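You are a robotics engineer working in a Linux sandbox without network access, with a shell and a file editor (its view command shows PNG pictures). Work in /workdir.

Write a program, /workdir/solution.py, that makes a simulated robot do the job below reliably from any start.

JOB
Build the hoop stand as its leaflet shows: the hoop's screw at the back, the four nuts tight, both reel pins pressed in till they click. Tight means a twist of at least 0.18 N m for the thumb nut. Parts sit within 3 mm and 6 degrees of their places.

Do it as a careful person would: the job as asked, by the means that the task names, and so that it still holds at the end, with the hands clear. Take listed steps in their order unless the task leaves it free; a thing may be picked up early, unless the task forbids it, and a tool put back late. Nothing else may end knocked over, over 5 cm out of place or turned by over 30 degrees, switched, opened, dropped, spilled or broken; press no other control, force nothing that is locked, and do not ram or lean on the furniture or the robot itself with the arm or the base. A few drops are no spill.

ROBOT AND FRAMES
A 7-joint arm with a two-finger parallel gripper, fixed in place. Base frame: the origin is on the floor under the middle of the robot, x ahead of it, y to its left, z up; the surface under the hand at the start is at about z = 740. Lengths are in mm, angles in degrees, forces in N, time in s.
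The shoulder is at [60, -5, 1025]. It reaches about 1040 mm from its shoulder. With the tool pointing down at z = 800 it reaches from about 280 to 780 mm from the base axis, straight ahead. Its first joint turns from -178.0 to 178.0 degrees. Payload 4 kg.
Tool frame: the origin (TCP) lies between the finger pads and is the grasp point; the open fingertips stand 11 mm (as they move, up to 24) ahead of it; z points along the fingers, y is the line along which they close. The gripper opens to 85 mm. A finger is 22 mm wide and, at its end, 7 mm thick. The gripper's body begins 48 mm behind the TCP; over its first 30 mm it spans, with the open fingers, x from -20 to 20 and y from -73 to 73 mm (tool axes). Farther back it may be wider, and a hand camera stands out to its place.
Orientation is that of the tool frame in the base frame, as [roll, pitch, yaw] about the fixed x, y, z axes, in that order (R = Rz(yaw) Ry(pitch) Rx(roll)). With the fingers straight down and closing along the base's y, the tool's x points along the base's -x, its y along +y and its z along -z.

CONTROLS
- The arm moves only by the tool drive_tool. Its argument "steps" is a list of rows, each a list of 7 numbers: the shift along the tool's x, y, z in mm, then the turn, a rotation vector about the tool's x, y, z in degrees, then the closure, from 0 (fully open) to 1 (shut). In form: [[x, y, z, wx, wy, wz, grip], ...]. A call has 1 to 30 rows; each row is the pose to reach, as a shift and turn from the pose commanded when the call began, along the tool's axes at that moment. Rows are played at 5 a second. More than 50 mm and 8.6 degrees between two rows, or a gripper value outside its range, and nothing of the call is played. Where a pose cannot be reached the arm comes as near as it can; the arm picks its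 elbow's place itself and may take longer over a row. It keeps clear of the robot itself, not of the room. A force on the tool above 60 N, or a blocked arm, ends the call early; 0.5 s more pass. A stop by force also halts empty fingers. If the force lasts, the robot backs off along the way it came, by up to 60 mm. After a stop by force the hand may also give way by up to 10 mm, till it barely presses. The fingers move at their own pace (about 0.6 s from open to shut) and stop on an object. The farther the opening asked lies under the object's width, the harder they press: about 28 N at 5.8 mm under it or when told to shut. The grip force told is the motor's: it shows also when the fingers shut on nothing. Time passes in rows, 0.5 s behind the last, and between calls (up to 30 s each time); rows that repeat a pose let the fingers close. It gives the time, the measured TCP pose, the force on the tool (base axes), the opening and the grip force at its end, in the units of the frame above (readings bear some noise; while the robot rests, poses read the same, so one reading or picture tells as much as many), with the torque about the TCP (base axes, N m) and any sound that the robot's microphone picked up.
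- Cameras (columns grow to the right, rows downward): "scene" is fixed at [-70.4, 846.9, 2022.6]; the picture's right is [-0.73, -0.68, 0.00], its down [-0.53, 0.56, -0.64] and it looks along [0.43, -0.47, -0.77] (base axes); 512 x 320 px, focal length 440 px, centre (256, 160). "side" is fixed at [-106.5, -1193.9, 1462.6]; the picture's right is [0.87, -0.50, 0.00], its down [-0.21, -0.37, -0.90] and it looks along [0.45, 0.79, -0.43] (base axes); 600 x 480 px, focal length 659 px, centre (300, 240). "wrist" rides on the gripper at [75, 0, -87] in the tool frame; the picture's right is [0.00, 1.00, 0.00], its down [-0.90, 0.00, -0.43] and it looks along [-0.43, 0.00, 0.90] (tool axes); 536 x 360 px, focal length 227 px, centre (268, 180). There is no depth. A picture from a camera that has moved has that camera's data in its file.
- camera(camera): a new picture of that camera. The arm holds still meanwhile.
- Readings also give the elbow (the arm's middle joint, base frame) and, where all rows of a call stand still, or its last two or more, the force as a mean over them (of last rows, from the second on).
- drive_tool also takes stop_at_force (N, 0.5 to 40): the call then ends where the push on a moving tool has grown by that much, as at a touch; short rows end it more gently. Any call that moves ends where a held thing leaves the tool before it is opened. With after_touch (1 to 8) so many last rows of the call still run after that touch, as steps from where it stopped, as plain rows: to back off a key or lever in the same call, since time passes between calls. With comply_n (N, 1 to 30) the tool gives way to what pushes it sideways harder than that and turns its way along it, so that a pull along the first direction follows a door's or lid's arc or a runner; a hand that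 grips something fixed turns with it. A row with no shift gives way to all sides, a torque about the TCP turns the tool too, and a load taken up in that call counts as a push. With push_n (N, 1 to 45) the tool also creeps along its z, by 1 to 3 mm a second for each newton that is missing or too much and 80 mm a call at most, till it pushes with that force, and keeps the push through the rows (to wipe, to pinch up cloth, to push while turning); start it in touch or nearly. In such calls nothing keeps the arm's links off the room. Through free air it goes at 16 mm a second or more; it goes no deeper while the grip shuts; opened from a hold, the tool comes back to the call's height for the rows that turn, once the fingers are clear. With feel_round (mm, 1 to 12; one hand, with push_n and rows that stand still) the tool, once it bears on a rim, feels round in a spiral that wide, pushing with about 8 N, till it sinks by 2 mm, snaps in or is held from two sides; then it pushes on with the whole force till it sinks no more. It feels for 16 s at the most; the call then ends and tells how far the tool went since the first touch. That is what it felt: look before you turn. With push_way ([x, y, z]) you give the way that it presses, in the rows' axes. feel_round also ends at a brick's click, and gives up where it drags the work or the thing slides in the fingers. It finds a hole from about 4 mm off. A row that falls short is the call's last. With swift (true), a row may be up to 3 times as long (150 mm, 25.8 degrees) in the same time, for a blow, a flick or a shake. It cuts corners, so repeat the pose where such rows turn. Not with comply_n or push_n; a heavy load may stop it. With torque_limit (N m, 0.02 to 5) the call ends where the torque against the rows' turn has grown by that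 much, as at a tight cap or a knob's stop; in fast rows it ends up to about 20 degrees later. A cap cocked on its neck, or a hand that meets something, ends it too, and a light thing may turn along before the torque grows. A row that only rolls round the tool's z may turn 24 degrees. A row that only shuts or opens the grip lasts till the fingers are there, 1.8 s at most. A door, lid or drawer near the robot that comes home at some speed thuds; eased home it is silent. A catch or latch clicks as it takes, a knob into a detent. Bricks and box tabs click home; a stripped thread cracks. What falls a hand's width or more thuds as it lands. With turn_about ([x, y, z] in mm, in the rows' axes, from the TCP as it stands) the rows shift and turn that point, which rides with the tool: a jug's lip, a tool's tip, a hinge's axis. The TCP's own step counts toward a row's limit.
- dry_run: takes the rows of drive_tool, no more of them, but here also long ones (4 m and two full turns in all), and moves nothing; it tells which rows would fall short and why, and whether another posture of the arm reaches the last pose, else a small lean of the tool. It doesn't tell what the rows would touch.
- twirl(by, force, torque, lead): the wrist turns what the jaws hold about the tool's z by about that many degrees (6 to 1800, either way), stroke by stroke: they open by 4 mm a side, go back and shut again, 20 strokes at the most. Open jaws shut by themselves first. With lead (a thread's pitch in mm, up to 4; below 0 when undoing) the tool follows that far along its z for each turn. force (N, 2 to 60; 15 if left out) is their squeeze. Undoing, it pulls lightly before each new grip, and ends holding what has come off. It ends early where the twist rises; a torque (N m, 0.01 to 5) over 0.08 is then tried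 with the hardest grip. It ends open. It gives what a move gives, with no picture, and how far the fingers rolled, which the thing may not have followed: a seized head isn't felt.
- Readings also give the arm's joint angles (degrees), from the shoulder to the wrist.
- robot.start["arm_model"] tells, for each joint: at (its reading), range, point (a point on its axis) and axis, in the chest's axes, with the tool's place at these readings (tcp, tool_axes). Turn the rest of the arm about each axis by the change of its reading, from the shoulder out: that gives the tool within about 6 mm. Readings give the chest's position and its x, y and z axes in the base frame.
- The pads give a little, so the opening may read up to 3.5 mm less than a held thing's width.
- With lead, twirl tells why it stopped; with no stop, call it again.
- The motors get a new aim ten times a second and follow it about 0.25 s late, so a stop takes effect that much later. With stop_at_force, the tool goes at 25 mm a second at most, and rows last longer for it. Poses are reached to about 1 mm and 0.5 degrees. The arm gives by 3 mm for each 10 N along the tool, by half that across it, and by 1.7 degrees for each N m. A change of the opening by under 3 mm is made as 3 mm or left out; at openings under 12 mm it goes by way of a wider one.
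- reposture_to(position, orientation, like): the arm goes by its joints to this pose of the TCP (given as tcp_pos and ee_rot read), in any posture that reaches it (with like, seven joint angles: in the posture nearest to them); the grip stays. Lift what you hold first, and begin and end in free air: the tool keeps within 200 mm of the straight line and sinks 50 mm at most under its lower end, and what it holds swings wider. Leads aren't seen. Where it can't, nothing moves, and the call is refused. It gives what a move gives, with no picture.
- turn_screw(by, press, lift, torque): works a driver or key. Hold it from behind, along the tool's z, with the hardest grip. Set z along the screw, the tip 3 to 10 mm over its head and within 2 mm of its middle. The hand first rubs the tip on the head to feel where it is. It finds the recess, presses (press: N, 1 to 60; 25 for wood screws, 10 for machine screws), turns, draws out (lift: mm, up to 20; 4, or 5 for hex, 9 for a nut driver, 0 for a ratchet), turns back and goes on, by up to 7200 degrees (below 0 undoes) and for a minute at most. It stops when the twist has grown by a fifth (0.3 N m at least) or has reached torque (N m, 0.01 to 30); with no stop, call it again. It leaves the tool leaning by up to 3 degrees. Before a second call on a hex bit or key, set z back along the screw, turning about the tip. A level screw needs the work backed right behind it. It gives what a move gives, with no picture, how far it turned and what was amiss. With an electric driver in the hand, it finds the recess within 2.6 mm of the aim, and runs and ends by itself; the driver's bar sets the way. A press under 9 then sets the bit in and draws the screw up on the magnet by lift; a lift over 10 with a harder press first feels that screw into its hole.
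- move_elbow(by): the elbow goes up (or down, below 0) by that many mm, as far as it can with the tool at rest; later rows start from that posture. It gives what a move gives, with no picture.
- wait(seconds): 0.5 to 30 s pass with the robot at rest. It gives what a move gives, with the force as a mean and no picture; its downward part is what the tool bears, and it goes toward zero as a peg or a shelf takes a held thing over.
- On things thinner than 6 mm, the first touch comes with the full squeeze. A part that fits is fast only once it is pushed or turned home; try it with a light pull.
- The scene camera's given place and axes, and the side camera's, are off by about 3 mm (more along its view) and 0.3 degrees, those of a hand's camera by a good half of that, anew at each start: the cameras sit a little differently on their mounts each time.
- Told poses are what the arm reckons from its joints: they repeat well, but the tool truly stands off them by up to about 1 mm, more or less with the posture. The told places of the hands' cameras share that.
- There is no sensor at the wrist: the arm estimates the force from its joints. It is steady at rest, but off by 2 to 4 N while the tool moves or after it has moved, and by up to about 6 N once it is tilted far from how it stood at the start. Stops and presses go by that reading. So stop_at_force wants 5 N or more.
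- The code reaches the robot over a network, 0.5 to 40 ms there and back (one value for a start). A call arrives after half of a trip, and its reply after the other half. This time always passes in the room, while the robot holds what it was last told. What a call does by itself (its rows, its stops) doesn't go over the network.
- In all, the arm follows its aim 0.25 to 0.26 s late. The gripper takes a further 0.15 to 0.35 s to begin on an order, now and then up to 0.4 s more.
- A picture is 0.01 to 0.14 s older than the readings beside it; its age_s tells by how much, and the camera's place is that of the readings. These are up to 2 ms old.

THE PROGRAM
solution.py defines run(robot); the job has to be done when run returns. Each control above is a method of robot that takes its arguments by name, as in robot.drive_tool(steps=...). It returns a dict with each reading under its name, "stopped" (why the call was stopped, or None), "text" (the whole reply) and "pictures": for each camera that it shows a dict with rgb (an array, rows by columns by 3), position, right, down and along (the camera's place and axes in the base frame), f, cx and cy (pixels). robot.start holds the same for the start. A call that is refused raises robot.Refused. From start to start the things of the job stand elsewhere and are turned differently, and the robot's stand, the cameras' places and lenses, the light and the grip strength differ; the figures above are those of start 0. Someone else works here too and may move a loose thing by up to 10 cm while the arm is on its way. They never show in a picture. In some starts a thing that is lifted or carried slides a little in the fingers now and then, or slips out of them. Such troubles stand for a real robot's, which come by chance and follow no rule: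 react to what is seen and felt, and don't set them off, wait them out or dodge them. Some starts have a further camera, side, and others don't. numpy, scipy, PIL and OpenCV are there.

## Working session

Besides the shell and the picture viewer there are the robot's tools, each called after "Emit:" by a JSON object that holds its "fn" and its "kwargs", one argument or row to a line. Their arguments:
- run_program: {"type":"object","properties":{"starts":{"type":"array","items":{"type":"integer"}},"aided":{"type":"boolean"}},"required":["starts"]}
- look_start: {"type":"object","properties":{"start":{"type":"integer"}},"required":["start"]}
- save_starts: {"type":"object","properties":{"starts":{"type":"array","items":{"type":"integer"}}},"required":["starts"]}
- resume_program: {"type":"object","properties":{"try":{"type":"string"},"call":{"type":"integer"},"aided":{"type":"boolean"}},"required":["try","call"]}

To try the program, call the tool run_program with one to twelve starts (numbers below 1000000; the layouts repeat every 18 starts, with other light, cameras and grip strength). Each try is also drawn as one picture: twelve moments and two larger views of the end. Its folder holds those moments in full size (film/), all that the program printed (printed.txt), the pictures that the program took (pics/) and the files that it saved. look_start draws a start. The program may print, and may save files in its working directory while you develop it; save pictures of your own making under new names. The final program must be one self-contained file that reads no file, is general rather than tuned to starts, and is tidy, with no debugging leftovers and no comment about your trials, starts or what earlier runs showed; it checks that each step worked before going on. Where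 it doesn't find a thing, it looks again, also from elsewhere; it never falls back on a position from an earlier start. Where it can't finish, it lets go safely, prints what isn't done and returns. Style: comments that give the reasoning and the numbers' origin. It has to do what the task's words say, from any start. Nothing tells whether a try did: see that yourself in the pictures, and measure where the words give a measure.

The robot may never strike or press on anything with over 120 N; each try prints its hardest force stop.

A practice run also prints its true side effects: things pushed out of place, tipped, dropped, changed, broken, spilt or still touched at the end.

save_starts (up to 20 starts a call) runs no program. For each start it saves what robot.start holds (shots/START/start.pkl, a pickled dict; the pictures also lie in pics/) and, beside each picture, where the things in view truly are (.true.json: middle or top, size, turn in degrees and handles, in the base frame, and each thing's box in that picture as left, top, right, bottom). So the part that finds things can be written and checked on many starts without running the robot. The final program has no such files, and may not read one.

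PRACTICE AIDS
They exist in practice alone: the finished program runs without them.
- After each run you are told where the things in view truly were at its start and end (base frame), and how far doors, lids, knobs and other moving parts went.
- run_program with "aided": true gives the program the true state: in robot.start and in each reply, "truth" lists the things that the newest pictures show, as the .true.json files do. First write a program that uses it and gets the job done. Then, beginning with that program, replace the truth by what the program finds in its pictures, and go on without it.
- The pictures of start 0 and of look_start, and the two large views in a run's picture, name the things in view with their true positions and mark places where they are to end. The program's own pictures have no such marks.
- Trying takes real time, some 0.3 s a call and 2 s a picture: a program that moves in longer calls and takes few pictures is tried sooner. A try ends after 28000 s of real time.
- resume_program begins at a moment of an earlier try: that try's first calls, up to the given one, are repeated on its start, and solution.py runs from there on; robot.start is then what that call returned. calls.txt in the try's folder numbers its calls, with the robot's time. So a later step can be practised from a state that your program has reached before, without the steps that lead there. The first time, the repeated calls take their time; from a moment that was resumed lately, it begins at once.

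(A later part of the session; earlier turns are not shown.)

Emit:
{"fn": "run_program", "kwargs": {
  "starts": [324,325,326,327,328,329,330,331,332,333,334,335],
  "aided": true
}}

```text
start 324: the program ran to its end; ended at 1197 s after 853 calls; force stops 0; side effects: none; picture: runs/034_start324/film.png
truly, at the start (base frame, mm): hoop stand base middle [497.0, 2.0, 801.0], turned -91.0 degrees; seat ring middle [506.0, 240.0, 746.0], turned -82.0 degrees; embroidery hoop middle [553.0, -261.0, 748.0], turned 97.0 degrees; clamp ring middle [711.0, 469.0, 744.0], turned -149.0 degrees; stand pillar middle [350.0, 461.0, 767.0], turned 88.0 degrees; stand pillar middle [451.0, 388.0, 767.0], turned 150.0 degrees; stand pillar middle [404.0, 457.0, 767.0], turned -7.0 degrees; stand pillar middle [639.0, 36.0, 767.0], turned 117.0 degrees; purple floss reel middle [475.0, -471.0, 761.0], turned -172.0 degrees; green floss reel middle [676.0, -393.0, 761.0], turned -113.0 degrees; pincushion middle [357.0, -51.0, 760.0], turned 6.0 degrees; thumb nut middle [327.0, 115.0, 747.0], turned -51.0 degrees; thumb nut middle [352.0, 28.0, 747.0], turned -67.0 degrees; thumb nut middle [299.0, -5.0, 747.0], turned -108.0 degrees; thumb nut middle [355.0, -113.0, 747.0], turned -94.0 degrees; reel pin middle [393.0, -269.0, 747.0], turned 170.0 degrees
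truly, at the end (base frame, mm): hoop stand base middle [498.0, 2.0, 801.0], turned -92.0 degrees; seat ring middle [499.0, 41.0, 823.0], turned -92.0 degrees; embroidery hoop middle [505.0, 41.0, 834.0], turned -91.0 degrees; clamp ring middle [499.0, 42.0, 846.0], turned 178.0 degrees; stand pillar middle [557.0, -21.0, 789.0], turned 42.0 degrees; stand pillar middle [441.0, 103.0, 789.0], turned 119.0 degrees; stand pillar middle [561.0, 99.0, 789.0], turned -58.0 degrees; stand pillar middle [438.0, -17.0, 789.0], turned 92.0 degrees; purple floss reel middle [558.0, -100.0, 793.0], turned 164.0 degrees; green floss reel middle [503.0, -99.0, 793.0], turned -85.0 degrees; pincushion middle [438.0, -97.0, 771.0], turned 142.0 degrees; thumb nut middle [440.0, 103.0, 864.0], turned -91.0 degrees; thumb nut middle [560.0, 100.0, 864.0], turned -146.0 degrees; thumb nut middle [557.0, -20.0, 864.0], turned -50.0 degrees; thumb nut middle [437.0, -17.0, 864.0], turned -70.0 degrees; reel pin middle [557.0, -100.0, 787.0], turned -22.0 degrees
Trying again: the part slipped out of the fingers.
Trying again: the part slipped out of the fingers.
Trying again: the part slipped out of the fingers.
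Trying again: the hoop is not where it was.
Trying again: the part slipped out of the fingers.
Trying again: no grip on the thumb nut suits its place.
Trying again: the part slipped out of the fingers.
Trying again: the part slipped out of the fingers.
Trying again: the part slipped out of the fingers.
The hoop stand is built.

start 325: the program ran to its end; ended at 1264 s after 870 calls; force stops 0; side effects: none; picture: runs/034_start325/film.png
truly, at the start (base frame, mm): hoop stand base middle [580.0, 3.0, 801.0], turned -88.0 degrees; seat ring middle [455.0, 255.0, 746.0], turned -90.0 degrees; embroidery hoop middle [651.0, -261.0, 748.0], turned -9.0 degrees; clamp ring middle [664.0, 421.0, 744.0], turned -21.0 degrees; stand pillar middle [445.0, 467.0, 767.0], turned 108.0 degrees; stand pillar middle [570.0, 211.0, 767.0], turned -128.0 degrees; stand pillar middle [563.0, 274.0, 767.0], turned 109.0 degrees; stand pillar middle [436.0, 381.0, 767.0], turned 60.0 degrees; purple floss reel middle [494.0, -404.0, 761.0], turned -40.0 degrees; green floss reel middle [673.0, -475.0, 761.0], turned -174.0 degrees; pincushion middle [401.0, -402.0, 760.0], turned -142.0 degrees; thumb nut middle [389.0, 105.0, 747.0], turned -52.0 degrees; thumb nut middle [437.0, 50.0, 747.0], turned -57.0 degrees; thumb nut middle [382.0, -66.0, 747.0], turned 157.0 degrees; thumb nut middle [452.0, -217.0, 747.0], turned -179.0 degrees; reel pin middle [452.0, -174.0, 747.0], turned -74.0 degrees
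truly, at the end (base frame, mm): hoop stand base middle [580.0, 4.0, 801.0], turned -88.0 degrees; seat ring middle [579.0, 44.0, 823.0], turned -88.0 degrees; embroidery hoop middle [585.0, 43.0, 834.0], turned -88.0 degrees; clamp ring middle [579.0, 44.0, 846.0], turned -178.0 degrees; stand pillar middle [522.0, -18.0, 789.0], turned 65.0 degrees; stand pillar middle [517.0, 102.0, 789.0], turned -143.0 degrees; stand pillar middle [637.0, 106.0, 789.0], turned 95.0 degrees; stand pillar middle [641.0, -14.0, 789.0], turned 17.0 degrees; purple floss reel middle [646.0, -93.0, 793.0], turned 76.0 degrees; green floss reel middle [592.0, -95.0, 793.0], turned 4.0 degrees; pincushion middle [527.0, -98.0, 771.0], turned -17.0 degrees; thumb nut middle [517.0, 102.0, 864.0], turned -25.0 degrees; thumb nut middle [637.0, 106.0, 864.0], turned -129.0 degrees; thumb nut middle [641.0, -14.0, 864.0], turned 170.0 degrees; thumb nut middle [521.0, -18.0, 864.0], turned -162.0 degrees; reel pin middle [646.0, -94.0, 787.0], turned -73.0 degrees
Trying again: the part slipped out of the fingers.
Trying again: the part slipped out of the fingers.
Trying again: the part slipped out of the fingers.
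Trying again: the part slipped out of the fingers.
Trying again: the part slipped out of the fingers.
Trying again: the part slipped out of the fingers.
Trying again: the part slipped out of the fingers.
Trying again: the part slipped out of the fingers.
Trying again: the part slipped out of the fingers.
The hoop stand is built.

start 326: the program ran to its end; ended at 1329 s after 904 calls; force stops 0; side effects: stand pin0 on the floor; picture: runs/034_start326/film.png
truly, at the start (base frame, mm): hoop stand base middle [519.0, 374.0, 801.0], turned -48.0 degrees; seat ring middle [243.0, 463.0, 746.0], turned 34.0 degrees; embroidery hoop middle [757.0, 254.0, 748.0], turned 37.0 degrees; clamp ring middle [401.0, 646.0, 744.0], turned 143.0 degrees; stand pillar middle [267.0, 706.0, 767.0], turned 92.0 degrees; stand pillar middle [209.0, 728.0, 767.0], turned -174.0 degrees; stand pillar middle [153.0, 705.0, 767.0], turned -158.0 degrees; stand pillar middle [198.0, 601.0, 767.0], turned -20.0 degrees; purple floss reel middle [696.0, -64.0, 761.0], turned -147.0 degrees; green floss reel middle [734.0, 105.0, 761.0], turned -12.0 degrees; pincushion middle [640.0, 0.0, 760.0], turned -93.0 degrees; thumb nut middle [322.0, 292.0, 747.0], turned -83.0 degrees; thumb nut middle [410.0, 233.0, 747.0], turned 23.0 degrees; thumb nut middle [387.0, 186.0, 747.0], turned -21.0 degrees; thumb nut middle [462.0, 169.0, 747.0], turned 42.0 degrees; reel pin middle [569.0, 185.0, 747.0], turned -155.0 degrees
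truly, at the end (base frame, mm): hoop stand base middle [519.0, 375.0, 801.0], turned -48.0 degrees; seat ring middle [493.0, 405.0, 823.0], turned 42.0 degrees; embroidery hoop middle [499.0, 409.0, 834.0], turned -48.0 degrees; clamp ring middle [493.0, 405.0, 846.0], turned 132.0 degrees; stand pillar middle [499.0, 489.0, 789.0], turned 57.0 degrees; stand pillar middle [488.0, 320.0, 789.0], turned 152.0 degrees; stand pillar middle [409.0, 410.0, 789.0], turned -173.0 degrees; stand pillar middle [578.0, 399.0, 789.0], turned 87.0 degrees; purple floss reel middle [696.0, -64.0, 761.0], turned -147.0 degrees; green floss reel middle [734.0, 105.0, 761.0], turned -12.0 degrees; pincushion middle [545.0, 263.0, 771.0], turned -14.0 degrees; thumb nut middle [408.0, 410.0, 864.0], turned -72.0 degrees; thumb nut middle [488.0, 320.0, 864.0], turned 103.0 degrees; thumb nut middle [578.0, 399.0, 864.0], turned -9.0 degrees; thumb nut middle [498.0, 489.0, 864.0], turned 55.0 degrees; reel pin middle [142.0, 520.0, 7.0], turned 48.0 degrees
Trying again: the part slipped out of the fingers.
Trying again: the part slipped out of the fingers.
Trying again: the part slipped out of the fingers.
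Trying again: the part slipped out of the fingers.
IMPASSE 12 a reel pin is not to be found
Trying again: the part slipped out of the fingers.
Trying again: no grip on the pincushion suits its place.
Not done: reel pin, green reel, purple reel.

start 327: the program ran to its end; ended at 1296 s after 888 calls; force stops 0; side effects: none; picture: runs/034_start327/film.png
truly, at the start (base frame, mm): hoop stand base middle [515.0, -100.0, 801.0], turned -90.0 degrees; seat ring middle [414.0, 144.0, 746.0], turned -168.0 degrees; embroidery hoop middle [580.0, -392.0, 748.0], turned 0.0 degrees; clamp ring middle [606.0, 147.0, 744.0], turned 94.0 degrees; stand pillar middle [769.0, 282.0, 767.0], turned -93.0 degrees; stand pillar middle [461.0, 329.0, 767.0], turned 177.0 degrees; stand pillar middle [598.0, 394.0, 767.0], turned -40.0 degrees; stand pillar middle [680.0, -118.0, 767.0], turned -126.0 degrees; purple floss reel middle [400.0, -502.0, 761.0], turned 1.0 degrees; green floss reel middle [645.0, -527.0, 761.0], turned 177.0 degrees; pincushion middle [578.0, -559.0, 760.0], turned 101.0 degrees; thumb nut middle [324.0, -26.0, 747.0], turned -132.0 degrees; thumb nut middle [377.0, -193.0, 747.0], turned -77.0 degrees; thumb nut middle [301.0, -116.0, 747.0], turned 148.0 degrees; thumb nut middle [338.0, -246.0, 747.0], turned -130.0 degrees; reel pin middle [325.0, -340.0, 747.0], turned 147.0 degrees
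truly, at the end (base frame, mm): hoop stand base middle [515.0, -100.0, 801.0], turned -90.0 degrees; seat ring middle [514.0, -61.0, 823.0], turned -180.0 degrees; embroidery hoop middle [520.0, -61.0, 834.0], turned -90.0 degrees; clamp ring middle [515.0, -61.0, 846.0], turned 0.0 degrees; stand pillar middle [455.0, -121.0, 789.0], turned -138.0 degrees; stand pillar middle [575.0, -121.0, 789.0], turned 94.0 degrees; stand pillar middle [574.0, -1.0, 789.0], turned -73.0 degrees; stand pillar middle [455.0, -1.0, 789.0], turned -40.0 degrees; purple floss reel middle [577.0, -200.0, 793.0], turned 44.0 degrees; green floss reel middle [522.0, -200.0, 793.0], turned 180.0 degrees; pincushion middle [458.0, -200.0, 771.0], turned 176.0 degrees; thumb nut middle [575.0, 0.0, 864.0], turned -99.0 degrees; thumb nut middle [455.0, -120.0, 864.0], turned -56.0 degrees; thumb nut middle [575.0, -120.0, 864.0], turned 163.0 degrees; thumb nut middle [455.0, 0.0, 864.0], turned -85.0 degrees; reel pin middle [523.0, -200.0, 787.0], turned 97.0 degrees
Trying again: the part slipped out of the fingers.
Trying again: the part slipped out of the fingers.
Trying again: the part slipped out of the fingers.
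Trying again: the part slipped out of the fingers.
Trying again: the part slipped out of the fingers.
Trying again: no grip on the thumb nut suits its place.
Trying again: the part slipped out of the fingers.
Trying again: the part slipped out of the fingers.
Trying again: the part slipped out of the fingers.
Trying again: the part slipped out of the fingers.
The hoop stand is built.

start 328: the program ran to its end; ended at 1014 s after 707 calls; force stops 0; side effects: none; picture: runs/034_start328/film.png
truly, at the start (base frame, mm): hoop stand base middle [508.0, -43.0, 801.0], turned -89.0 degrees; seat ring middle [344.0, 209.0, 746.0], turned -85.0 degrees; embroidery hoop middle [545.0, -304.0, 748.0], turned -15.0 degrees; clamp ring middle [534.0, 190.0, 744.0], turned -88.0 degrees; stand pillar middle [694.0, 318.0, 767.0], turned 48.0 degrees; stand pillar middle [417.0, 438.0, 767.0], turned 111.0 degrees; stand pillar middle [694.0, 378.0, 767.0], turned -83.0 degrees; stand pillar middle [442.0, 344.0, 767.0], turned 13.0 degrees; purple floss reel middle [299.0, -402.0, 761.0], turned -90.0 degrees; green floss reel middle [594.0, -516.0, 761.0], turned -101.0 degrees; pincushion middle [381.0, -413.0, 760.0], turned -141.0 degrees; thumb nut middle [352.0, 85.0, 747.0], turned -97.0 degrees; thumb nut middle [366.0, -37.0, 747.0], turned -13.0 degrees; thumb nut middle [301.0, -99.0, 747.0], turned 154.0 degrees; thumb nut middle [315.0, -173.0, 747.0], turned -26.0 degrees; reel pin middle [401.0, -259.0, 785.0], turned -86.0 degrees
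truly, at the end (base frame, mm): hoop stand base middle [509.0, -43.0, 801.0], turned -89.0 degrees; seat ring middle [509.0, -4.0, 823.0], turned -179.0 degrees; embroidery hoop middle [515.0, -4.0, 834.0], turned -90.0 degrees; clamp ring middle [509.0, -4.0, 846.0], turned -89.0 degrees; stand pillar middle [568.0, 58.0, 789.0], turned 18.0 degrees; stand pillar middle [448.0, 55.0, 789.0], turned 62.0 degrees; stand pillar middle [450.0, -64.0, 789.0], turned -127.0 degrees; stand pillar middle [569.0, -63.0, 789.0], turned -47.0 degrees; purple floss reel middle [574.0, -143.0, 793.0], turned 149.0 degrees; green floss reel middle [519.0, -144.0, 793.0], turned -55.0 degrees; pincushion middle [455.0, -144.0, 771.0], turned -85.0 degrees; thumb nut middle [449.0, -64.0, 864.0], turned -174.0 degrees; thumb nut middle [448.0, 56.0, 864.0], turned 63.0 degrees; thumb nut middle [569.0, -63.0, 864.0], turned 153.0 degrees; thumb nut middle [568.0, 57.0, 864.0], turned 4.0 degrees; reel pin middle [573.0, -143.0, 787.0], turned -69.0 degrees
Trying again: the part slipped out of the fingers.
Trying again: the part slipped out of the fingers.
Trying again: the fingers met something beside the thumb nut.
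Trying again: no grip on the thumb nut suits its place.
Trying again: the part slipped out of the fingers.
Trying again: the part slipped out of the fingers.
Trying again: the part slipped out of the fingers.
The hoop stand is built.

start 329: the program ran to its end; ended at 1495 s after 1061 calls; force stops 0; side effects: stand cushion on the floor; picture: runs/034_start329/film.png
truly, at the start (base frame, mm): hoop stand base middle [465.0, 250.0, 801.0], turned -90.0 degrees; seat ring middle [343.0, 524.0, 746.0], turned -102.0 degrees; embroidery hoop middle [526.0, 7.0, 748.0], turned 178.0 degrees; clamp ring middle [659.0, 572.0, 744.0], turned 82.0 degrees; stand pillar middle [533.0, 436.0, 767.0], turned 78.0 degrees; stand pillar middle [504.0, 489.0, 767.0], turned 96.0 degrees; stand pillar middle [481.0, 425.0, 767.0], turned 115.0 degrees; stand pillar middle [626.0, 398.0, 767.0], turned 97.0 degrees; purple floss reel middle [461.0, -149.0, 761.0], turned -114.0 degrees; green floss reel middle [656.0, -128.0, 761.0], turned -145.0 degrees; pincushion middle [294.0, -20.0, 760.0], turned 19.0 degrees; thumb nut middle [290.0, 360.0, 747.0], turned -163.0 degrees; thumb nut middle [307.0, 307.0, 747.0], turned 164.0 degrees; thumb nut middle [320.0, 216.0, 747.0], turned 84.0 degrees; thumb nut middle [319.0, 118.0, 747.0], turned -51.0 degrees; reel pin middle [392.0, 88.0, 747.0], turned 67.0 degrees
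truly, at the end (base frame, mm): hoop stand base middle [464.0, 251.0, 801.0], turned -91.0 degrees; seat ring middle [465.0, 291.0, 823.0], turned -91.0 degrees; embroidery hoop middle [471.0, 291.0, 834.0], turned -91.0 degrees; clamp ring middle [465.0, 291.0, 846.0], turned 89.0 degrees; stand pillar middle [406.0, 352.0, 789.0], turned 77.0 degrees; stand pillar middle [526.0, 351.0, 789.0], turned 79.0 degrees; stand pillar middle [524.0, 230.0, 789.0], turned -46.0 degrees; stand pillar middle [404.0, 231.0, 789.0], turned 99.0 degrees; purple floss reel middle [526.0, 150.0, 793.0], turned 2.0 degrees; green floss reel middle [471.0, 152.0, 793.0], turned -81.0 degrees; pincushion middle [395.0, 835.0, 22.0], turned 93.0 degrees; thumb nut middle [404.0, 232.0, 864.0], turned 166.0 degrees; thumb nut middle [526.0, 350.0, 864.0], turned 120.0 degrees; thumb nut middle [406.0, 352.0, 864.0], turned 38.0 degrees; thumb nut middle [524.0, 230.0, 864.0], turned -51.0 degrees; reel pin middle [471.0, 151.0, 787.0], turned 0.0 degrees
Trying again: the part slipped out of the fingers.
Trying again: the jaws did not shut on the clamp ring.
Trying again: the part slipped out of the fingers.
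Trying again: the reel pin does not sit in its place.
Trying again: the part slipped out of the fingers.
Trying again: the reel pin does not sit in its place.
Trying again: the part slipped out of the fingers.
Trying again: the part slipped out of the fingers.
Trying again: the part slipped out of the fingers.
IMPASSE 15 a pincushion is not to be found
Not done: pincushion.

start 330: the program ran to its end; ended at 1345 s after 876 calls; force stops 0; side effects: none; picture: runs/034_start330/film.png
truly, at the start (base frame, mm): hoop stand base middle [565.0, -50.0, 801.0], turned -90.0 degrees; seat ring middle [472.0, 197.0, 746.0], turned -89.0 degrees; embroidery hoop middle [637.0, -294.0, 748.0], turned -20.0 degrees; clamp ring middle [643.0, 211.0, 744.0], turned 4.0 degrees; stand pillar middle [583.0, 330.0, 767.0], turned -85.0 degrees; stand pillar middle [465.0, 350.0, 767.0], turned 131.0 degrees; stand pillar middle [797.0, 352.0, 767.0], turned -39.0 degrees; stand pillar middle [573.0, 466.0, 767.0], turned 91.0 degrees; purple floss reel middle [513.0, -435.0, 761.0], turned 111.0 degrees; green floss reel middle [638.0, -445.0, 761.0], turned 27.0 degrees; pincushion middle [394.0, -334.0, 760.0], turned -17.0 degrees; thumb nut middle [433.0, 25.0, 747.0], turned 13.0 degrees; thumb nut middle [438.0, 77.0, 747.0], turned 171.0 degrees; thumb nut middle [375.0, -26.0, 747.0], turned -163.0 degrees; thumb nut middle [376.0, -120.0, 747.0], turned 44.0 degrees; reel pin middle [439.0, -219.0, 747.0], turned -151.0 degrees
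truly, at the end (base frame, mm): hoop stand base middle [565.0, -50.0, 801.0], turned -90.0 degrees; seat ring middle [566.0, -10.0, 823.0], turned -90.0 degrees; embroidery hoop middle [572.0, -10.0, 834.0], turned -90.0 degrees; clamp ring middle [565.0, -10.0, 846.0], turned 0.0 degrees; stand pillar middle [506.0, 51.0, 789.0], turned -115.0 degrees; stand pillar middle [626.0, -69.0, 789.0], turned 85.0 degrees; stand pillar middle [505.0, -70.0, 789.0], turned -73.0 degrees; stand pillar middle [626.0, 50.0, 789.0], turned 46.0 degrees; purple floss reel middle [628.0, -150.0, 793.0], turned 141.0 degrees; green floss reel middle [574.0, -150.0, 793.0], turned -101.0 degrees; pincushion middle [510.0, -150.0, 771.0], turned -3.0 degrees; thumb nut middle [506.0, 50.0, 864.0], turned -44.0 degrees; thumb nut middle [674.0, 62.0, 747.0], turned 168.0 degrees; thumb nut middle [626.0, 50.0, 864.0], turned -47.0 degrees; thumb nut middle [625.0, -70.0, 864.0], turned 58.0 degrees; reel pin middle [627.0, -150.0, 787.0], turned -76.0 degrees
Trying again: the part slipped out of the fingers.
Trying again: the part slipped out of the fingers.
Trying again: the clamp ring is not where it was.
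Trying again: the part slipped out of the fingers.
Trying again: the part slipped out of the fingers.
Trying again: there is no room to grip a thumb nut.
Trying again: there is no room to grip a thumb nut.
Trying again: there is no room to grip a thumb nut.
Trying again: there is no room to grip a thumb nut.
Trying again: there is no room to grip a thumb nut.
Trying again: there is no room to grip a thumb nut.
Trying again: there is no room to grip a thumb nut.
Trying again: there is no room to grip a thumb nut.
IMPASSE 10 the same step keeps failing
Trying again: the part slipped out of the fingers.
Trying again: the part slipped out of the fingers.
Not done: thumb nut.

start 331: the program ran to its end; ended at 1403 s after 892 calls; force stops 0; side effects: none; picture: runs/034_start331/film.png
truly, at the start (base frame, mm): hoop stand base middle [565.0, 19.0, 801.0], turned -83.0 degrees; seat ring middle [451.0, 280.0, 746.0], turned -91.0 degrees; embroidery hoop middle [669.0, -242.0, 748.0], turned -178.0 degrees; clamp ring middle [655.0, 268.0, 744.0], turned -98.0 degrees; stand pillar middle [577.0, 458.0, 767.0], turned -22.0 degrees; stand pillar middle [654.0, 504.0, 767.0], turned -119.0 degrees; stand pillar middle [387.0, 406.0, 767.0], turned -130.0 degrees; stand pillar middle [718.0, 143.0, 767.0], turned 62.0 degrees; purple floss reel middle [441.0, -399.0, 761.0], turned 89.0 degrees; green floss reel middle [696.0, -352.0, 761.0], turned 17.0 degrees; pincushion middle [525.0, -371.0, 760.0], turned -101.0 degrees; thumb nut middle [401.0, 137.0, 747.0], turned 15.0 degrees; thumb nut middle [345.0, 15.0, 747.0], turned -149.0 degrees; thumb nut middle [413.0, -41.0, 747.0], turned 4.0 degrees; thumb nut middle [378.0, -168.0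, 747.0], turned -119.0 degrees; reel pin middle [493.0, -174.0, 747.0], turned 133.0 degrees
truly, at the end (base frame, mm): hoop stand base middle [560.0, 21.0, 801.0], turned -84.0 degrees; seat ring middle [556.0, 60.0, 823.0], turned -84.0 degrees; embroidery hoop middle [562.0, 62.0, 834.0], turned -84.0 degrees; clamp ring middle [556.0, 60.0, 846.0], turned -84.0 degrees; stand pillar middle [609.0, 127.0, 789.0], turned -61.0 degrees; stand pillar middle [503.0, -5.0, 789.0], turned -170.0 degrees; stand pillar middle [622.0, 7.0, 789.0], turned -168.0 degrees; stand pillar middle [490.0, 114.0, 789.0], turned 51.0 degrees; purple floss reel middle [441.0, -399.0, 761.0], turned 89.0 degrees; green floss reel middle [579.0, -78.0, 793.0], turned 24.0 degrees; pincushion middle [525.0, -371.0, 760.0], turned -101.0 degrees; thumb nut middle [609.0, 126.0, 864.0], turned -24.0 degrees; thumb nut middle [621.0, 7.0, 864.0], turned -144.0 degrees; thumb nut middle [791.0, 143.0, 747.0], turned -79.0 degrees; thumb nut middle [490.0, 114.0, 864.0], turned -68.0 degrees; reel pin middle [632.0, -73.0, 787.0], turned -68.0 degrees
Trying again: the pillar would not go in.
Trying again: the part slipped out of the fingers.
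Trying again: the part slipped out of the fingers.
Trying again: the fingers met something beside the thumb nut.
Trying again: the thumb nut does not sit in its place.
Trying again: there is no room to grip a thumb nut.
Trying again: there is no room to grip a thumb nut.
Trying again: there is no room to grip a thumb nut.
Trying again: there is no room to grip a thumb nut.
Trying again: there is no room to grip a thumb nut.
Trying again: there is no room to grip a thumb nut.
Trying again: there is no room to grip a thumb nut.
Trying again: there is no room to grip a thumb nut.
IMPASSE 10 the same step keeps failing
Trying again: the part slipped out of the fingers.
Trying again: the part slipped out of the fingers.
Not done: thumb nut, purple reel, pincushion.

start 332: the program ran to its end; ended at 1358 s after 992 calls; force stops 0; side effects: none; picture: runs/034_start332/film.png
truly, at the start (base frame, mm): hoop stand base middle [557.0, 140.0, 801.0], turned -97.0 degrees; seat ring middle [441.0, 380.0, 746.0], turned -89.0 degrees; embroidery hoop middle [661.0, -160.0, 748.0], turned 87.0 degrees; clamp ring middle [619.0, 391.0, 744.0], turned -94.0 degrees; stand pillar middle [569.0, 510.0, 767.0], turned -67.0 degrees; stand pillar middle [416.0, 511.0, 767.0], turned 15.0 degrees; stand pillar middle [673.0, 502.0, 767.0], turned 178.0 degrees; stand pillar middle [702.0, 584.0, 767.0], turned -5.0 degrees; purple floss reel middle [473.0, -211.0, 761.0], turned -81.0 degrees; green floss reel middle [584.0, -363.0, 761.0], turned 66.0 degrees; pincushion middle [482.0, -278.0, 760.0], turned -45.0 degrees; thumb nut middle [405.0, 241.0, 747.0], turned -152.0 degrees; thumb nut middle [415.0, 162.0, 747.0], turned -83.0 degrees;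 thumb nut middle [370.0, 102.0, 747.0], turned -120.0 degrees; thumb nut middle [394.0, -37.0, 747.0], turned -155.0 degrees; reel pin middle [519.0, -46.0, 747.0], turned -119.0 degrees
truly, at the end (base frame, mm): hoop stand base middle [558.0, 140.0, 801.0], turned -97.0 degrees; seat ring middle [564.0, 180.0, 823.0], turned -97.0 degrees; embroidery hoop middle [570.0, 179.0, 834.0], turned -101.0 degrees; clamp ring middle [564.0, 179.0, 846.0], turned 173.0 degrees; stand pillar middle [512.0, 246.0, 789.0], turned 113.0 degrees; stand pillar middle [616.0, 112.0, 789.0], turned -38.0 degrees; stand pillar middle [631.0, 231.0, 789.0], turned 143.0 degrees; stand pillar middle [497.0, 127.0, 789.0], turned -60.0 degrees; purple floss reel middle [608.0, 33.0, 793.0], turned -34.0 degrees; green floss reel middle [553.0, 40.0, 793.0], turned 104.0 degrees; pincushion middle [490.0, 48.0, 771.0], turned 25.0 degrees; thumb nut middle [496.0, 127.0, 864.0], turned 170.0 degrees; thumb nut middle [512.0, 246.0, 864.0], turned -150.0 degrees; thumb nut middle [615.0, 112.0, 864.0], turned -128.0 degrees; thumb nut middle [631.0, 231.0, 864.0], turned 135.0 degrees; reel pin middle [607.0, 32.0, 787.0], turned -83.0 degrees
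Trying again: the part slipped out of the fingers.
Trying again: the part slipped out of the fingers.
Trying again: the part slipped out of the fingers.
Trying again: the part slipped out of the fingers.
Trying again: the part slipped out of the fingers.
Trying again: the part slipped out of the fingers.
Trying again: the part slipped out of the fingers.
Trying again: the jaws did not shut on the reel pin.
Trying again: the part slipped out of the fingers.
Trying again: the part slipped out of the fingers.
Trying again: the part slipped out of the fingers.
The hoop stand is built.

start 333: the program ran to its end; ended at 1403 s after 1003 calls; force stops 0; side effects: none; picture: runs/034_start333/film.png
truly, at the start (base frame, mm): hoop stand base middle [554.0, 112.0, 801.0], turned -89.0 degrees; seat ring middle [448.0, 368.0, 746.0], turned -167.0 degrees; embroidery hoop middle [635.0, -194.0, 748.0], turned 10.0 degrees; clamp ring middle [632.0, 341.0, 744.0], turned -92.0 degrees; stand pillar middle [558.0, 606.0, 767.0], turned -144.0 degrees; stand pillar middle [674.0, 454.0, 767.0], turned -66.0 degrees; stand pillar middle [383.0, 531.0, 767.0], turned -142.0 degrees; stand pillar middle [619.0, 496.0, 767.0], turned 59.0 degrees; purple floss reel middle [487.0, -408.0, 761.0], turned -119.0 degrees; green floss reel middle [675.0, -393.0, 761.0], turned 5.0 degrees; pincushion middle [392.0, -6.0, 760.0], turned 84.0 degrees; thumb nut middle [378.0, 190.0, 747.0], turned -139.0 degrees; thumb nut middle [364.0, 240.0, 747.0], turned -61.0 degrees; thumb nut middle [342.0, 128.0, 747.0], turned -145.0 degrees; thumb nut middle [390.0, 64.0, 747.0], turned -19.0 degrees; reel pin middle [397.0, -141.0, 747.0], turned 81.0 degrees
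truly, at the end (base frame, mm): 
Trying again: the part slipped out of the fingers.
Trying again: the part slipped out of the fingers.
Trying again: the part slipped out of the fingers.
IMPASSE 10 a thumb nut is not to be found
Trying again: the part slipped out of the fingers.
Trying again: the reel pin gives way in the fingers.
Trying again: the part slipped out of the fingers.
Trying again: the part slipped out of the fingers.
Trying again: the jaws did not shut on the purple reel.
Not done: thumb nut, pincushion.

start 334: the program ran to its end; ended at 1295 s after 977 calls; force stops 0; side effects: none; picture: runs/034_start334/film.png
truly, at the start (base frame, mm): hoop stand base middle [540.0, 11.0, 801.0], turned -97.0 degrees; seat ring middle [377.0, 292.0, 746.0], turned -92.0 degrees; embroidery hoop middle [573.0, -275.0, 748.0], turned -25.0 degrees; clamp ring middle [585.0, 255.0, 744.0], turned -90.0 degrees; stand pillar middle [693.0, 289.0, 767.0], turned 78.0 degrees; stand pillar middle [512.0, 386.0, 767.0], turned -114.0 degrees; stand pillar middle [726.0, 383.0, 767.0], turned 135.0 degrees; stand pillar middle [453.0, 440.0, 767.0], turned 42.0 degrees; purple floss reel middle [474.0, -450.0, 761.0], turned -78.0 degrees; green floss reel middle [688.0, -426.0, 761.0], turned 49.0 degrees; pincushion middle [429.0, -298.0, 760.0], turned 28.0 degrees; thumb nut middle [357.0, 179.0, 747.0], turned 25.0 degrees; thumb nut middle [369.0, 99.0, 747.0], turned 6.0 degrees; thumb nut middle [330.0, -62.0, 747.0], turned 39.0 degrees; thumb nut middle [325.0, 17.0, 747.0], turned -6.0 degrees; reel pin middle [314.0, -118.0, 747.0], turned -134.0 degrees
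truly, at the end (base frame, mm): hoop stand base middle [540.0, 12.0, 801.0], turned -97.0 degrees; seat ring middle [545.0, 53.0, 823.0], turned -97.0 degrees; embroidery hoop middle [550.0, 52.0, 834.0], turned -97.0 degrees; clamp ring middle [545.0, 53.0, 846.0], turned -97.0 degrees; stand pillar middle [611.0, 105.0, 789.0], turned 56.0 degrees; stand pillar middle [492.0, 119.0, 789.0], turned -155.0 degrees; stand pillar middle [478.0, 0.0, 789.0], turned 102.0 degrees; stand pillar middle [597.0, -15.0, 789.0], turned -10.0 degrees; purple floss reel middle [591.0, -95.0, 793.0], turned -40.0 degrees; green floss reel middle [536.0, -87.0, 793.0], turned 72.0 degrees; pincushion middle [473.0, -80.0, 771.0], turned 122.0 degrees; thumb nut middle [478.0, 0.0, 864.0], turned 39.0 degrees; thumb nut middle [611.0, 105.0, 864.0], turned -45.0 degrees; thumb nut middle [492.0, 119.0, 864.0], turned 56.0 degrees; thumb nut middle [597.0, -15.0, 864.0], turned -14.0 degrees; reel pin middle [536.0, -88.0, 787.0], turned -38.0 degrees
Trying again: the part slipped out of the fingers.
Trying again: the part slipped out of the fingers.
Trying again: no grip on the thumb nut suits its place.
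Trying again: the part slipped out of the fingers.
Trying again: the thumb nut is not where it was.
Trying again: the reel pin gives way in the fingers.
Trying again: the part slipped out of the fingers.
Trying again: the part slipped out of the fingers.
The hoop stand is built.

start 335: the program ran to its end; ended at 2409 s after 1477 calls; force stops 0; side effects: stand nut2 on the floor; picture: runs/034_start335/film.png
truly, at the start (base frame, mm): hoop stand base middle [435.0, 364.0, 801.0], turned -45.0 degrees; seat ring middle [161.0, 448.0, 746.0], turned 56.0 degrees; embroidery hoop middle [704.0, 249.0, 748.0], turned 36.0 degrees; clamp ring middle [323.0, 774.0, 744.0], turned 137.0 degrees; stand pillar middle [97.0, 604.0, 767.0], turned 153.0 degrees; stand pillar middle [292.0, 563.0, 767.0], turned 29.0 degrees; stand pillar middle [32.0, 582.0, 767.0], turned -111.0 degrees; stand pillar middle [172.0, 613.0, 767.0], turned -97.0 degrees; purple floss reel middle [734.0, 31.0, 761.0], turned -74.0 degrees; green floss reel middle [651.0, 68.0, 761.0], turned 55.0 degrees; pincushion middle [617.0, -14.0, 760.0], turned -56.0 degrees; thumb nut middle [287.0, 306.0, 747.0], turned -63.0 degrees; thumb nut middle [371.0, 219.0, 747.0], turned 152.0 degrees; thumb nut middle [314.0, 254.0, 747.0], turned -58.0 degrees; thumb nut middle [430.0, 127.0, 747.0], turned 12.0 degrees; reel pin middle [492.0, 167.0, 747.0], turned -170.0 degrees
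truly, at the end (base frame, mm): hoop stand base middle [435.0, 364.0, 801.0], turned -45.0 degrees; seat ring middle [407.0, 393.0, 823.0], turned 45.0 degrees; embroidery hoop middle [411.0, 397.0, 834.0], turned -45.0 degrees; clamp ring middle [407.0, 393.0, 846.0], turned 135.0 degrees; stand pillar middle [322.0, 393.0, 789.0], turned 140.0 degrees; stand pillar middle [407.0, 477.0, 789.0], turned 14.0 degrees; stand pillar middle [492.0, 392.0, 789.0], turned -146.0 degrees; stand pillar middle [406.0, 308.0, 789.0], turned -127.0 degrees; purple floss reel middle [462.0, 345.0, 778.0], turned 179.0 degrees; green floss reel middle [512.0, 299.0, 793.0], turned 84.0 degrees; pincushion middle [617.0, -14.0, 760.0], turned -56.0 degrees; thumb nut middle [322.0, 393.0, 864.0], turned -123.0 degrees; thumb nut middle [491.0, 392.0, 864.0], turned -179.0 degrees; thumb nut middle [2199.0, -4419.0, 13.0], turned 131.0 degrees; thumb nut middle [407.0, 477.0, 864.0], turned 56.0 degrees; reel pin middle [549.0, 337.0, 787.0], turned -29.0 degrees
Trying again: the part slipped out of the fingers.
Trying again: the part slipped out of the fingers.
Trying again: the part slipped out of the fingers.
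IMPASSE 10 a thumb nut is not to be found
Trying again: the part slipped out of the fingers.
Trying again: the reel pin gives way in the fingers.
Trying again: the reel pin has swung too far in the fingers.
Trying again: the part slipped out of the fingers.
Trying again: there is no room to grip a purple reel.
Trying again: there is no room to grip a purple reel.
Trying again: there is no room to grip a purple reel.
Trying again: there is no room to grip a purple reel.
Trying again: there is no room to grip a purple reel.
Trying again: there is no room to grip a purple reel.
Trying again: there is no room to grip a purple reel.
IMPASSE 14 the same step keeps failing
Not done: thumb nut, purple reel, pincushion.
```

```bash
cd /workdir; cat st.sh; ./st.sh 034 2>&1 | tail -n 14 | cut -c1-220; echo; ./st.sh 032 2>&1 | tail -n 13 | cut -c1-220
```

```text
#!/bin/bash
# st.sh runprefix : compact per-try statistics
for d in runs/$1_start*; do python - $d <<'P'
import sys,re
d=sys.argv[1]; out=[]; 
for l in open(d+'/log.txt'):
    w=l.split()
    if len(w)<2: continue
    if w[1]=='STEP': out.append('|'+w[2]+':')
    elif w[1]=='probe': out[-1]+='.'
    elif w[1]=='put': out[-1]+='P'
    elif w[1]=='ASIDE': out[-1]+='A'
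    elif w[1]=='lost': out[-1]+='L'
    elif w[1]=='find': out[-1]+='F'
    elif w[1]=='TROUBLE' and out: out[-1]+='T'
    elif w[1]=='SCREW': out[-1]+='(%d%s)'%(float(w[2]),'t' if w[3]=='True' else '')
print(d.split('start')[1],''.join(out))
P
done
324 |0:..|1:..|2:..|3:TF..|4:TF.|5:TFTF.|6:P.|7:P..|8:.....|9:.|10:TFPPPT.|11:P.|12:TFP.|13:.|14:TFPP.|15:TF.
325 |0:.|1:..|2:..|3:..|4:.|5:.|6:TFP.|7:.|8:TFL..|9:.|10:..|11:PTFP..|12:PTFPTFP...|13:TFPP.|14:TFPP.|15:TFTF..
326 |0:TFPPL..|1:..|2:..|3:..|4:.|5:.|6:P.|7:.|8:.|9:TFF........|10:P..|11:PTFP.|12:PTFFFFFFFF|15:TFFPPPT.
327 |0:TF..|1:TF.|2:...........|3:P.|4:TF.|5:.|6:TF.|7:TFPLPPT.|8:TFF..|9:.|10:P.|11:TF.|12:P.|13:TFP.|14:TF.|15:..
328 |0:.|1:..|2:.|3:.|4:TF..|5:.|6:.|7:..|8:TF..|9:.|10:TPPPT..|11:.|12:PTFP.|13:.|14:TFP.|15:TF.
329 |0:TFPP.|1:.|2:.|3:..|4:.|5:.|6:TFP..|7:.|8:...|9:.|10:.|11:TFP.TF.|12:APPTFP.TFP..|13:TFP.|14:TFPP.|15:TFFFFFFFF
330 |0:.|1:..|2:.|3:P..|4:TF..|5:.|6:TFTFP.|7:TF.|8:P.|9:PTFFP.|10:TFTFTFTFTFTFTFT|11:P.|12:PTFP.|13:TFP.|14:.|15:.
331 |0:.|1:..|2:.|3:P.........................TP..|4:L.|5:F.|6:..|7:..|8:TF.|9:TFTP.TFF...|10:TFTFTFTFTFTFTFT|11:PTFP.|12:..|13:TF.
332 |0:TF..|1:TFPP.|2:P.|3:P..|4:TF.|5:.|6:TFTFP.|7:.|8:TF.|9:.|10:.|11:PTFPTFP.|12:TFP.................|13:.|14:TF.|15:TF.
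333 |0:TF.|1:...|2:P.|3:P.|4:.|5:TFP.|6:..|7:.|8:TFF.|9:FF.|10:FFFFFFFF|11:PTFP.......TP...|12:TFP......|13:TF.|14:TF.
334 |0:..|1:....|2:TF..|3:P..|4:..|5:P.|6:.|7:.|8:...|9:.|10:TFPPPTTFPLTFP.|11:P................TPP.|12:TFP.|13:.|14:.|15:TF.
335 |0:TF..|1:TF..|2:..|3:.|4:.|5:.|6:P.|7:TFF.|8:FF.|9:FF.|10:FFFFFFFF|11:P..|12:PTFP..................TPTP.|13:.|14:TFTFFFFFFTFFFFFFTFFFFFFTFFFFFFTFFFFFFTFFFFFFT

312 |0:.........................TP.|1:..|2:.|3:PTF.|4:.|5:.|6:.|7:.|8:TFP.|9:P.|10:TFTFTTFTFTFTFT|11:P.|12:PTFP..|13:TF.|14:.|15:.
313 |0:TFPP.|1:.|2:.|3:PTF..|4:TFTTFP.|5:TF.|6:.|7:.|8:TFPPPT.|9:.|10:.|11:PTFP.|12:PTFP.|13:TF.|14:TF.|15:.
314 |0:.|1:.|2:P.|3:PTFPP.|4:.|5:TF.|6:.|7:..|8:..|9:.|10:TFLTPFFFFFFFF|11:FFFP.|12:APP..|13:TFP.|14:TF.|15:TFFTFPPPTTF.
315 |0:..|1:....|2:P..|3:P.|4:TF....|5:.|6:.....|7:.|8:...|9:TFFPTPTPTPTPTPTPT|10:PTPTPTPTPTPTPTPT|11:PTPTPTPTPTPTPTPT|15:PTPTPTPTPTPTPTPTP
316 |0:..|1:TFPP.|2:.|3:PTF..|4:TFTFTFTFFTFFFFFFFF|11:PTFP.|12:PTFP.|13:.|14:.|15:TFPP.
317 |0:TF..|1:TF...|2:..|3:..|4:TF.|5:TF.|6:P..|7:.|8:.|9:.|10:.|11:PTF.|12:P.|13:.|14:TF.|15:TFFPP..
318 |0:..|1:.|2:P..|3:P.|4:TF.|5:TFTFFFFFFFF|11:LPTF...TPTFFPPPTPPPTPPPTPPPTPPPT|15:..
319 |0:.|1:TF.|2:..|3:P...|4:TF.|5:.|6:.|7:TFP.|8:.|9:.|10:.|11:.|12:PTFP.|13:.|14:TFP.|15:TF.....
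320 |0:TF.|1:PTF..|2:TF.|3:...|4:.|5:.|6:P.|7:TFFFFFFFF.|8:FFFFFFFF.....|9:FFFFFFFFTFFFFFFFFPTFFFFFFFFPP.
321 |0:.|1:.|2:P.|3:P..|4:.|5:.|6:TFP.|7:.|8:.|9:TFTF.|10:.|11:PTFP.|12:P.........TP.|13:.|14:TF.|15:.
322 |0:TFFF..|1:TFPP.....|2:..|3:....|4:TFP..|5:TFP.|6:...|7:TFFTTFFFFFFFF.|8:FFFFFFFFTFFFFFFFF.........................TPFFFFFFFF.
323 |0:..|1:...|2:..|3:P.|4:.|5:.|6:P.|7:.|8:TFPP.|9:.|10:TFFFFFFFF|11:APP.|12:PLTF.|13:.|14:.|15:TF.
```

```bash
cd /workdir; for s in 333 334 335; do echo == $s; grep -n -B32 'gives way' runs/034_start$s/log.txt | grep -vE '^\S+ +\. ' | cut -c1-170 | tail -n 14; done; echo == 331; grep -B400 'would not go in' runs/034_start331/log.txt | grep -E 'gauge|refit base|look|STEP|slid|grip' | cut -c1-150 | tail -n 16
```

```text
== 333
865-1016   probe 9.78 [1.52 1.28]
874-1022   probe 9.38 [-0.58 -0.12]
882-1028   probe 9.18 [0.72 -0.12]
893-1036   probe 8.98 [0.22 0.78]
895:1036 TROUBLE the reel pin gives way in the fingers
== 334
947-950   probe 8.57 [1.55 0.03]
957-958   probe 8.37 [-0.05 -0.57]
964-963   probe 8.07 [2.05 -0.67]
975-971   probe 7.67 [-0.15 1.83]
977:971 TROUBLE the reel pin gives way in the fingers
== 335
989-1184   probe 9.99 [-1.28 -0.13]
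993-1187   probe 9.89 [1.52 -0.93]
1002-1193   probe 9.79 [-0.18 1.57]
1007-1197   probe 9.49 [-0.38 -1.53]
1017-1204   probe 8.89 [2.32 1.27]
1019:1205 TROUBLE the reel pin gives way in the fingers
== 331
184 grip pillar <654.9 504.9 740.0 y0.0 l0.0> [651.39 501.36 797.74] yaw 45.00 tilt 20 w 24 44 slant 20.00
194 look 23 [557.10 455.70 821.50]
194   gauge pillar firm 0.77 44 [0.03 0.03 -0.14 0.33 -0.28 0.00]
206 look 24 [560.10 460.20 863.70]
206 grip pillar <559.0 460.1 740.0 y12.6 l0.0> [558.96 460.07 798.62] yaw 45.00 tilt 0 w 24 44 slant 0.00
218 look 25 [508.00 -7.20 940.00]
218   refit base 0.92 221 [-0.38 -0.25 0.00] 0.01
218   gauge pillar firm 1.00 59 [-0.73 -0.17 0.05 0.17 -0.19 0.00]
280 look 26 [508.90 -7.90 941.20]
280   refit base 0.93 238 [-0.50 0.11 0.00] -0.28
280   gauge pillar firm 0.19 11 [0.83 -0.25 -0.04 -0.05 0.07 0.00]
280   slid 0.47 27 [-2.97 0.02 -1.13 -0.00 -2.60 -0.00]
282 look 27 [510.00 -7.50 941.30]
282   refit base 0.93 257 [0.03 0.14 0.00] -0.02
282   gauge pillar firm 0.45 26 [-0.57 0.24 -0.01 -0.14 0.15 -0.00]
282   slid 0.51 30 [-1.01 -0.59 1.04 -0.07 0.19 0.03]
```

```bash
cd /workdir; cat > pa.py <<'E'
import sys,re,glob
# per insertion: kind, probes, offset of the last probe, last base refit and gauge
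for run in sorted(sum((glob.glob('runs/%s_*'%b) for b in sys.argv[2:]),[])):
    L=[l for l in open(run+'/log.txt') if '      . ' not in l]; n=0
    for i,l in enumerate(L):
        w=l.split()
        if len(w)<2: continue
        if w[1]=='look': look=w[2]
        if w[1]=='refit' and w[2]=='base': base=' '.join(w[3:])
        if w[1]=='gauge': g=l; gl=look; gb=base; n=0
        if w[1]=='probe':
            n+=1
            if L[i+1].split()[1]!='probe' and sys.argv[1] in g: print(run[-3:],gl,'n',n,' '.join(w[2:]),'| base',gb,'|',g[g.index('firm')+5:].strip()[:30])
E
python pa.py 'reel pin' 034 | cut -c1-130; echo; python pa.py 'reel pin' 032 030 | awk '$4>1' | cut -c1-130;  python pa.py 'reel pin' 032 030 | wc -l
```

```text
324 93 n 1 3.85 [0.13 0.10] | base 0.66 158 [-0.17 0.31 0.00] 0.03 | 0.68 32 [-0.51 -0.14 0.29 -0.0
324 102 n 1 2.28 [-0.22 -0.09] | base 0.50 143 [0.09 0.75 0.00] 0.16 | 0.87 33 [-1.21 -0.40 1.10 -0.0
325 71 n 2 3.26 [0.61 0.22] | base 0.53 151 [-0.04 0.35 0.00] 0.16 | 0.54 25 [-0.64 -0.52 0.63 -0.0
325 88 n 3 4.80 [0.21 -1.81] | base 0.51 148 [-0.06 1.40 0.00] 0.02 | 0.60 29 [-0.60 -0.20 0.37 -0.0
326 85 n 1 3.87 [0.51 -0.05] | base 0.54 151 [-0.27 -0.36 0.00] -0.00 | 0.80 40 [-0.13 -0.92 -0.02 -0.
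327 104 n 1 1.70 [0.54 -0.26] | base 0.57 162 [-0.27 0.28 0.00] 0.14 | 0.56 27 [-0.34 -0.11 0.22 -0.0
327 109 n 1 1.70 [0.06 -0.49] | base 0.58 168 [-0.37 -0.18 0.00] 0.01 | 0.50 24 [-0.52 -0.19 0.43 -0.0
328 69 n 1 4.81 [0.47 -0.44] | base 0.70 86 [0.17 0.85 0.00] -0.05 | 0.62 13 [-0.01 0.29 0.01 0.03 
328 81 n 1 2.72 [-0.09 0.03] | base 0.53 154 [0.63 0.73 0.00] 0.06 | 0.84 37 [-0.90 1.03 0.63 0.05 
329 73 n 1 -6.25 [-0.24 0.27] | base 0.00 0 [0.00 0.00 0.00] 0.00 | 0.00 0 [0.00 0.00 0.00 0.00 0.
329 84 n 1 4.26 [-0.04 -0.65] | base 0.54 108 [0.27 0.81 0.00] -0.24 | 0.57 28 [-0.77 -0.41 0.70 -0.0
329 98 n 1 5.48 [-0.30 0.21] | base 0.56 88 [-0.28 -0.61 0.00] -0.15 | 0.55 16 [0.17 -2.29 0.72 -0.68
329 111 n 2 2.94 [-0.46 0.35] | base 0.62 177 [-1.89 0.47 0.00] 0.07 | 0.53 20 [-0.33 0.71 0.39 0.10 
330 120 n 1 4.11 [0.42 -0.03] | base 0.57 160 [-0.63 0.08 0.00] 0.28 | 0.38 18 [-0.80 0.26 0.75 0.01 
330 132 n 1 4.83 [0.65 0.05] | base 0.52 151 [-0.09 0.45 0.00] 0.11 | 0.81 39 [-1.32 0.86 1.30 0.04 
331 127 n 1 4.67 [0.50 0.08] | base 0.55 152 [-1.24 0.25 0.00] 0.45 | 0.50 18 [-1.15 0.07 1.35 0.00 
331 130 n 2 5.05 [0.72 0.54] | base 0.51 145 [-0.08 1.46 0.00] 0.27 | 0.66 25 [-1.04 1.09 0.91 0.04 
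332 107 n 1 1.83 [-0.35 0.58] | base 0.00 0 [0.00 0.00 0.00] 0.00 | 0.81 39 [-0.66 0.25 0.33 0.00 
332 117 n 9 11.09 [1.40 0.14] | base 0.61 174 [0.48 1.17 0.00] 0.03 | 0.50 18 [-0.76 0.12 0.88 0.00 
332 118 n 8 4.49 [-0.21 -2.19] | base 0.60 171 [0.18 0.07 0.00] 0.01 | 0.51 20 [-0.51 -0.12 0.42 -0.0
333 126 n 7 8.98 [0.22 0.78] | base 0.57 145 [-0.91 1.77 0.00] 0.08 | 0.81 39 [-0.68 0.28 0.34 0.02 
333 130 n 3 4.50 [0.81 -0.45] | base 0.55 142 [-0.63 1.16 0.00] 0.20 | 0.72 34 [-0.83 -0.03 0.60 0.01
333 140 n 6 1.03 [0.39 -0.83] | base 0.56 161 [-0.71 0.82 0.00] 0.18 | 0.53 20 [-0.17 -0.25 0.09 -0.0
334 91 n 9 8.98 [1.60 0.39] | base 1.00 61 [-0.32 -1.57 0.00] 0.01 | 0.73 35 [-0.97 0.70 0.82 0.03 
334 92 n 7 7.67 [-0.15 1.83] | base 1.00 61 [-0.32 -1.57 0.00] 0.01 | 0.65 32 [-1.19 -0.89 1.24 -0.0
334 97 n 1 5.16 [0.85 0.32] | base 0.95 20 [1.68 0.59 0.00] 0.16 | 0.60 29 [-0.68 0.75 0.58 0.03 
334 107 n 1 4.78 [0.88 -0.51] | base 0.59 169 [0.41 1.00 0.00] 0.08 | 0.74 28 [-1.24 0.23 1.26 0.01 
335 124 n 2 4.13 [0.23 0.41] | base 0.58 160 [-0.69 0.71 0.00] 0.16 | 0.55 21 [0.03 -0.42 -0.11 -0.0
335 136 n 9 10.23 [1.12 0.58] | base 0.55 159 [-0.67 0.83 0.00] 0.03 | 0.61 28 [-0.54 -0.53 0.51 -0.0
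335 137 n 9 8.89 [2.32 1.27] | base 0.56 163 [-0.12 0.03 0.00] -0.00 | 0.17 8 [-0.59 0.00 0.59 0.00 0
335 141 n 1 2.76 [0.11 -0.36] | base 0.57 166 [-0.87 0.44 0.00] 0.04 | 0.57 26 [-0.48 -0.64 0.32 -0.0

246 76 n 2 1.39 [-0.15 0.55] | base 0.42 124 [0.51 0.24 0.00] 0.02 | 0.72 33 [-0.98 -0.13 0.73 -0.0
249 83 n 3 3.29 [0.64 -0.28] | base 0.57 163 [1.02 0.82 0.00] -0.14 | 0.40 17 [0.01 -0.74 -0.04 -0.0
251 84 n 3 3.63 [0.34 -0.10] | base 0.57 161 [-0.95 -0.04 0.00] -0.14 | 0.44 21 [0.04 -0.76 -0.06 -0.0
251 89 n 8 9.03 [-0.04 -0.73] | base 0.58 167 [0.00 -0.29 0.00] 0.07 | 0.48 23 [0.00 -0.28 -0.11 -0.0
251 97 n 9 8.28 [2.50 1.51] | base 0.57 164 [-0.12 -0.23 0.00] 0.07 | 0.40 19 [0.41 -0.07 -0.47 -0.0
252 69 n 2 1.60 [-0.58 -0.23] | base 0.47 136 [0.38 -0.01 0.00] -0.12 | 0.57 25 [-0.47 -0.86 0.35 -0.0
252 72 n 3 2.99 [-0.26 -1.34] | base 0.55 158 [-0.80 -0.12 0.00] 0.44 | 0.71 27 [-0.18 -0.83 0.10 -0.0
312 102 n 2 4.38 [0.55 0.19] | base 0.56 162 [-0.26 0.09 0.00] 0.06 | 0.76 37 [-1.48 0.27 1.34 0.03 
314 128 n 2 2.42 [-0.21 -0.19] | base 0.52 149 [0.47 1.32 0.00] -0.06 | 0.55 21 [-0.41 0.00 0.27 0.00 
318 81 n 3 11.50 [0.94 -0.55] | base 0.46 74 [-0.07 -0.54 0.00] 0.18 | 0.67 14 [-0.10 -0.40 -0.00 -0.
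321 85 n 9 8.06 [2.43 0.71] | base 0.55 160 [-0.52 -0.52 0.00] 0.25 | 0.60 28 [-0.36 -0.86 0.85 -0.1
42
```

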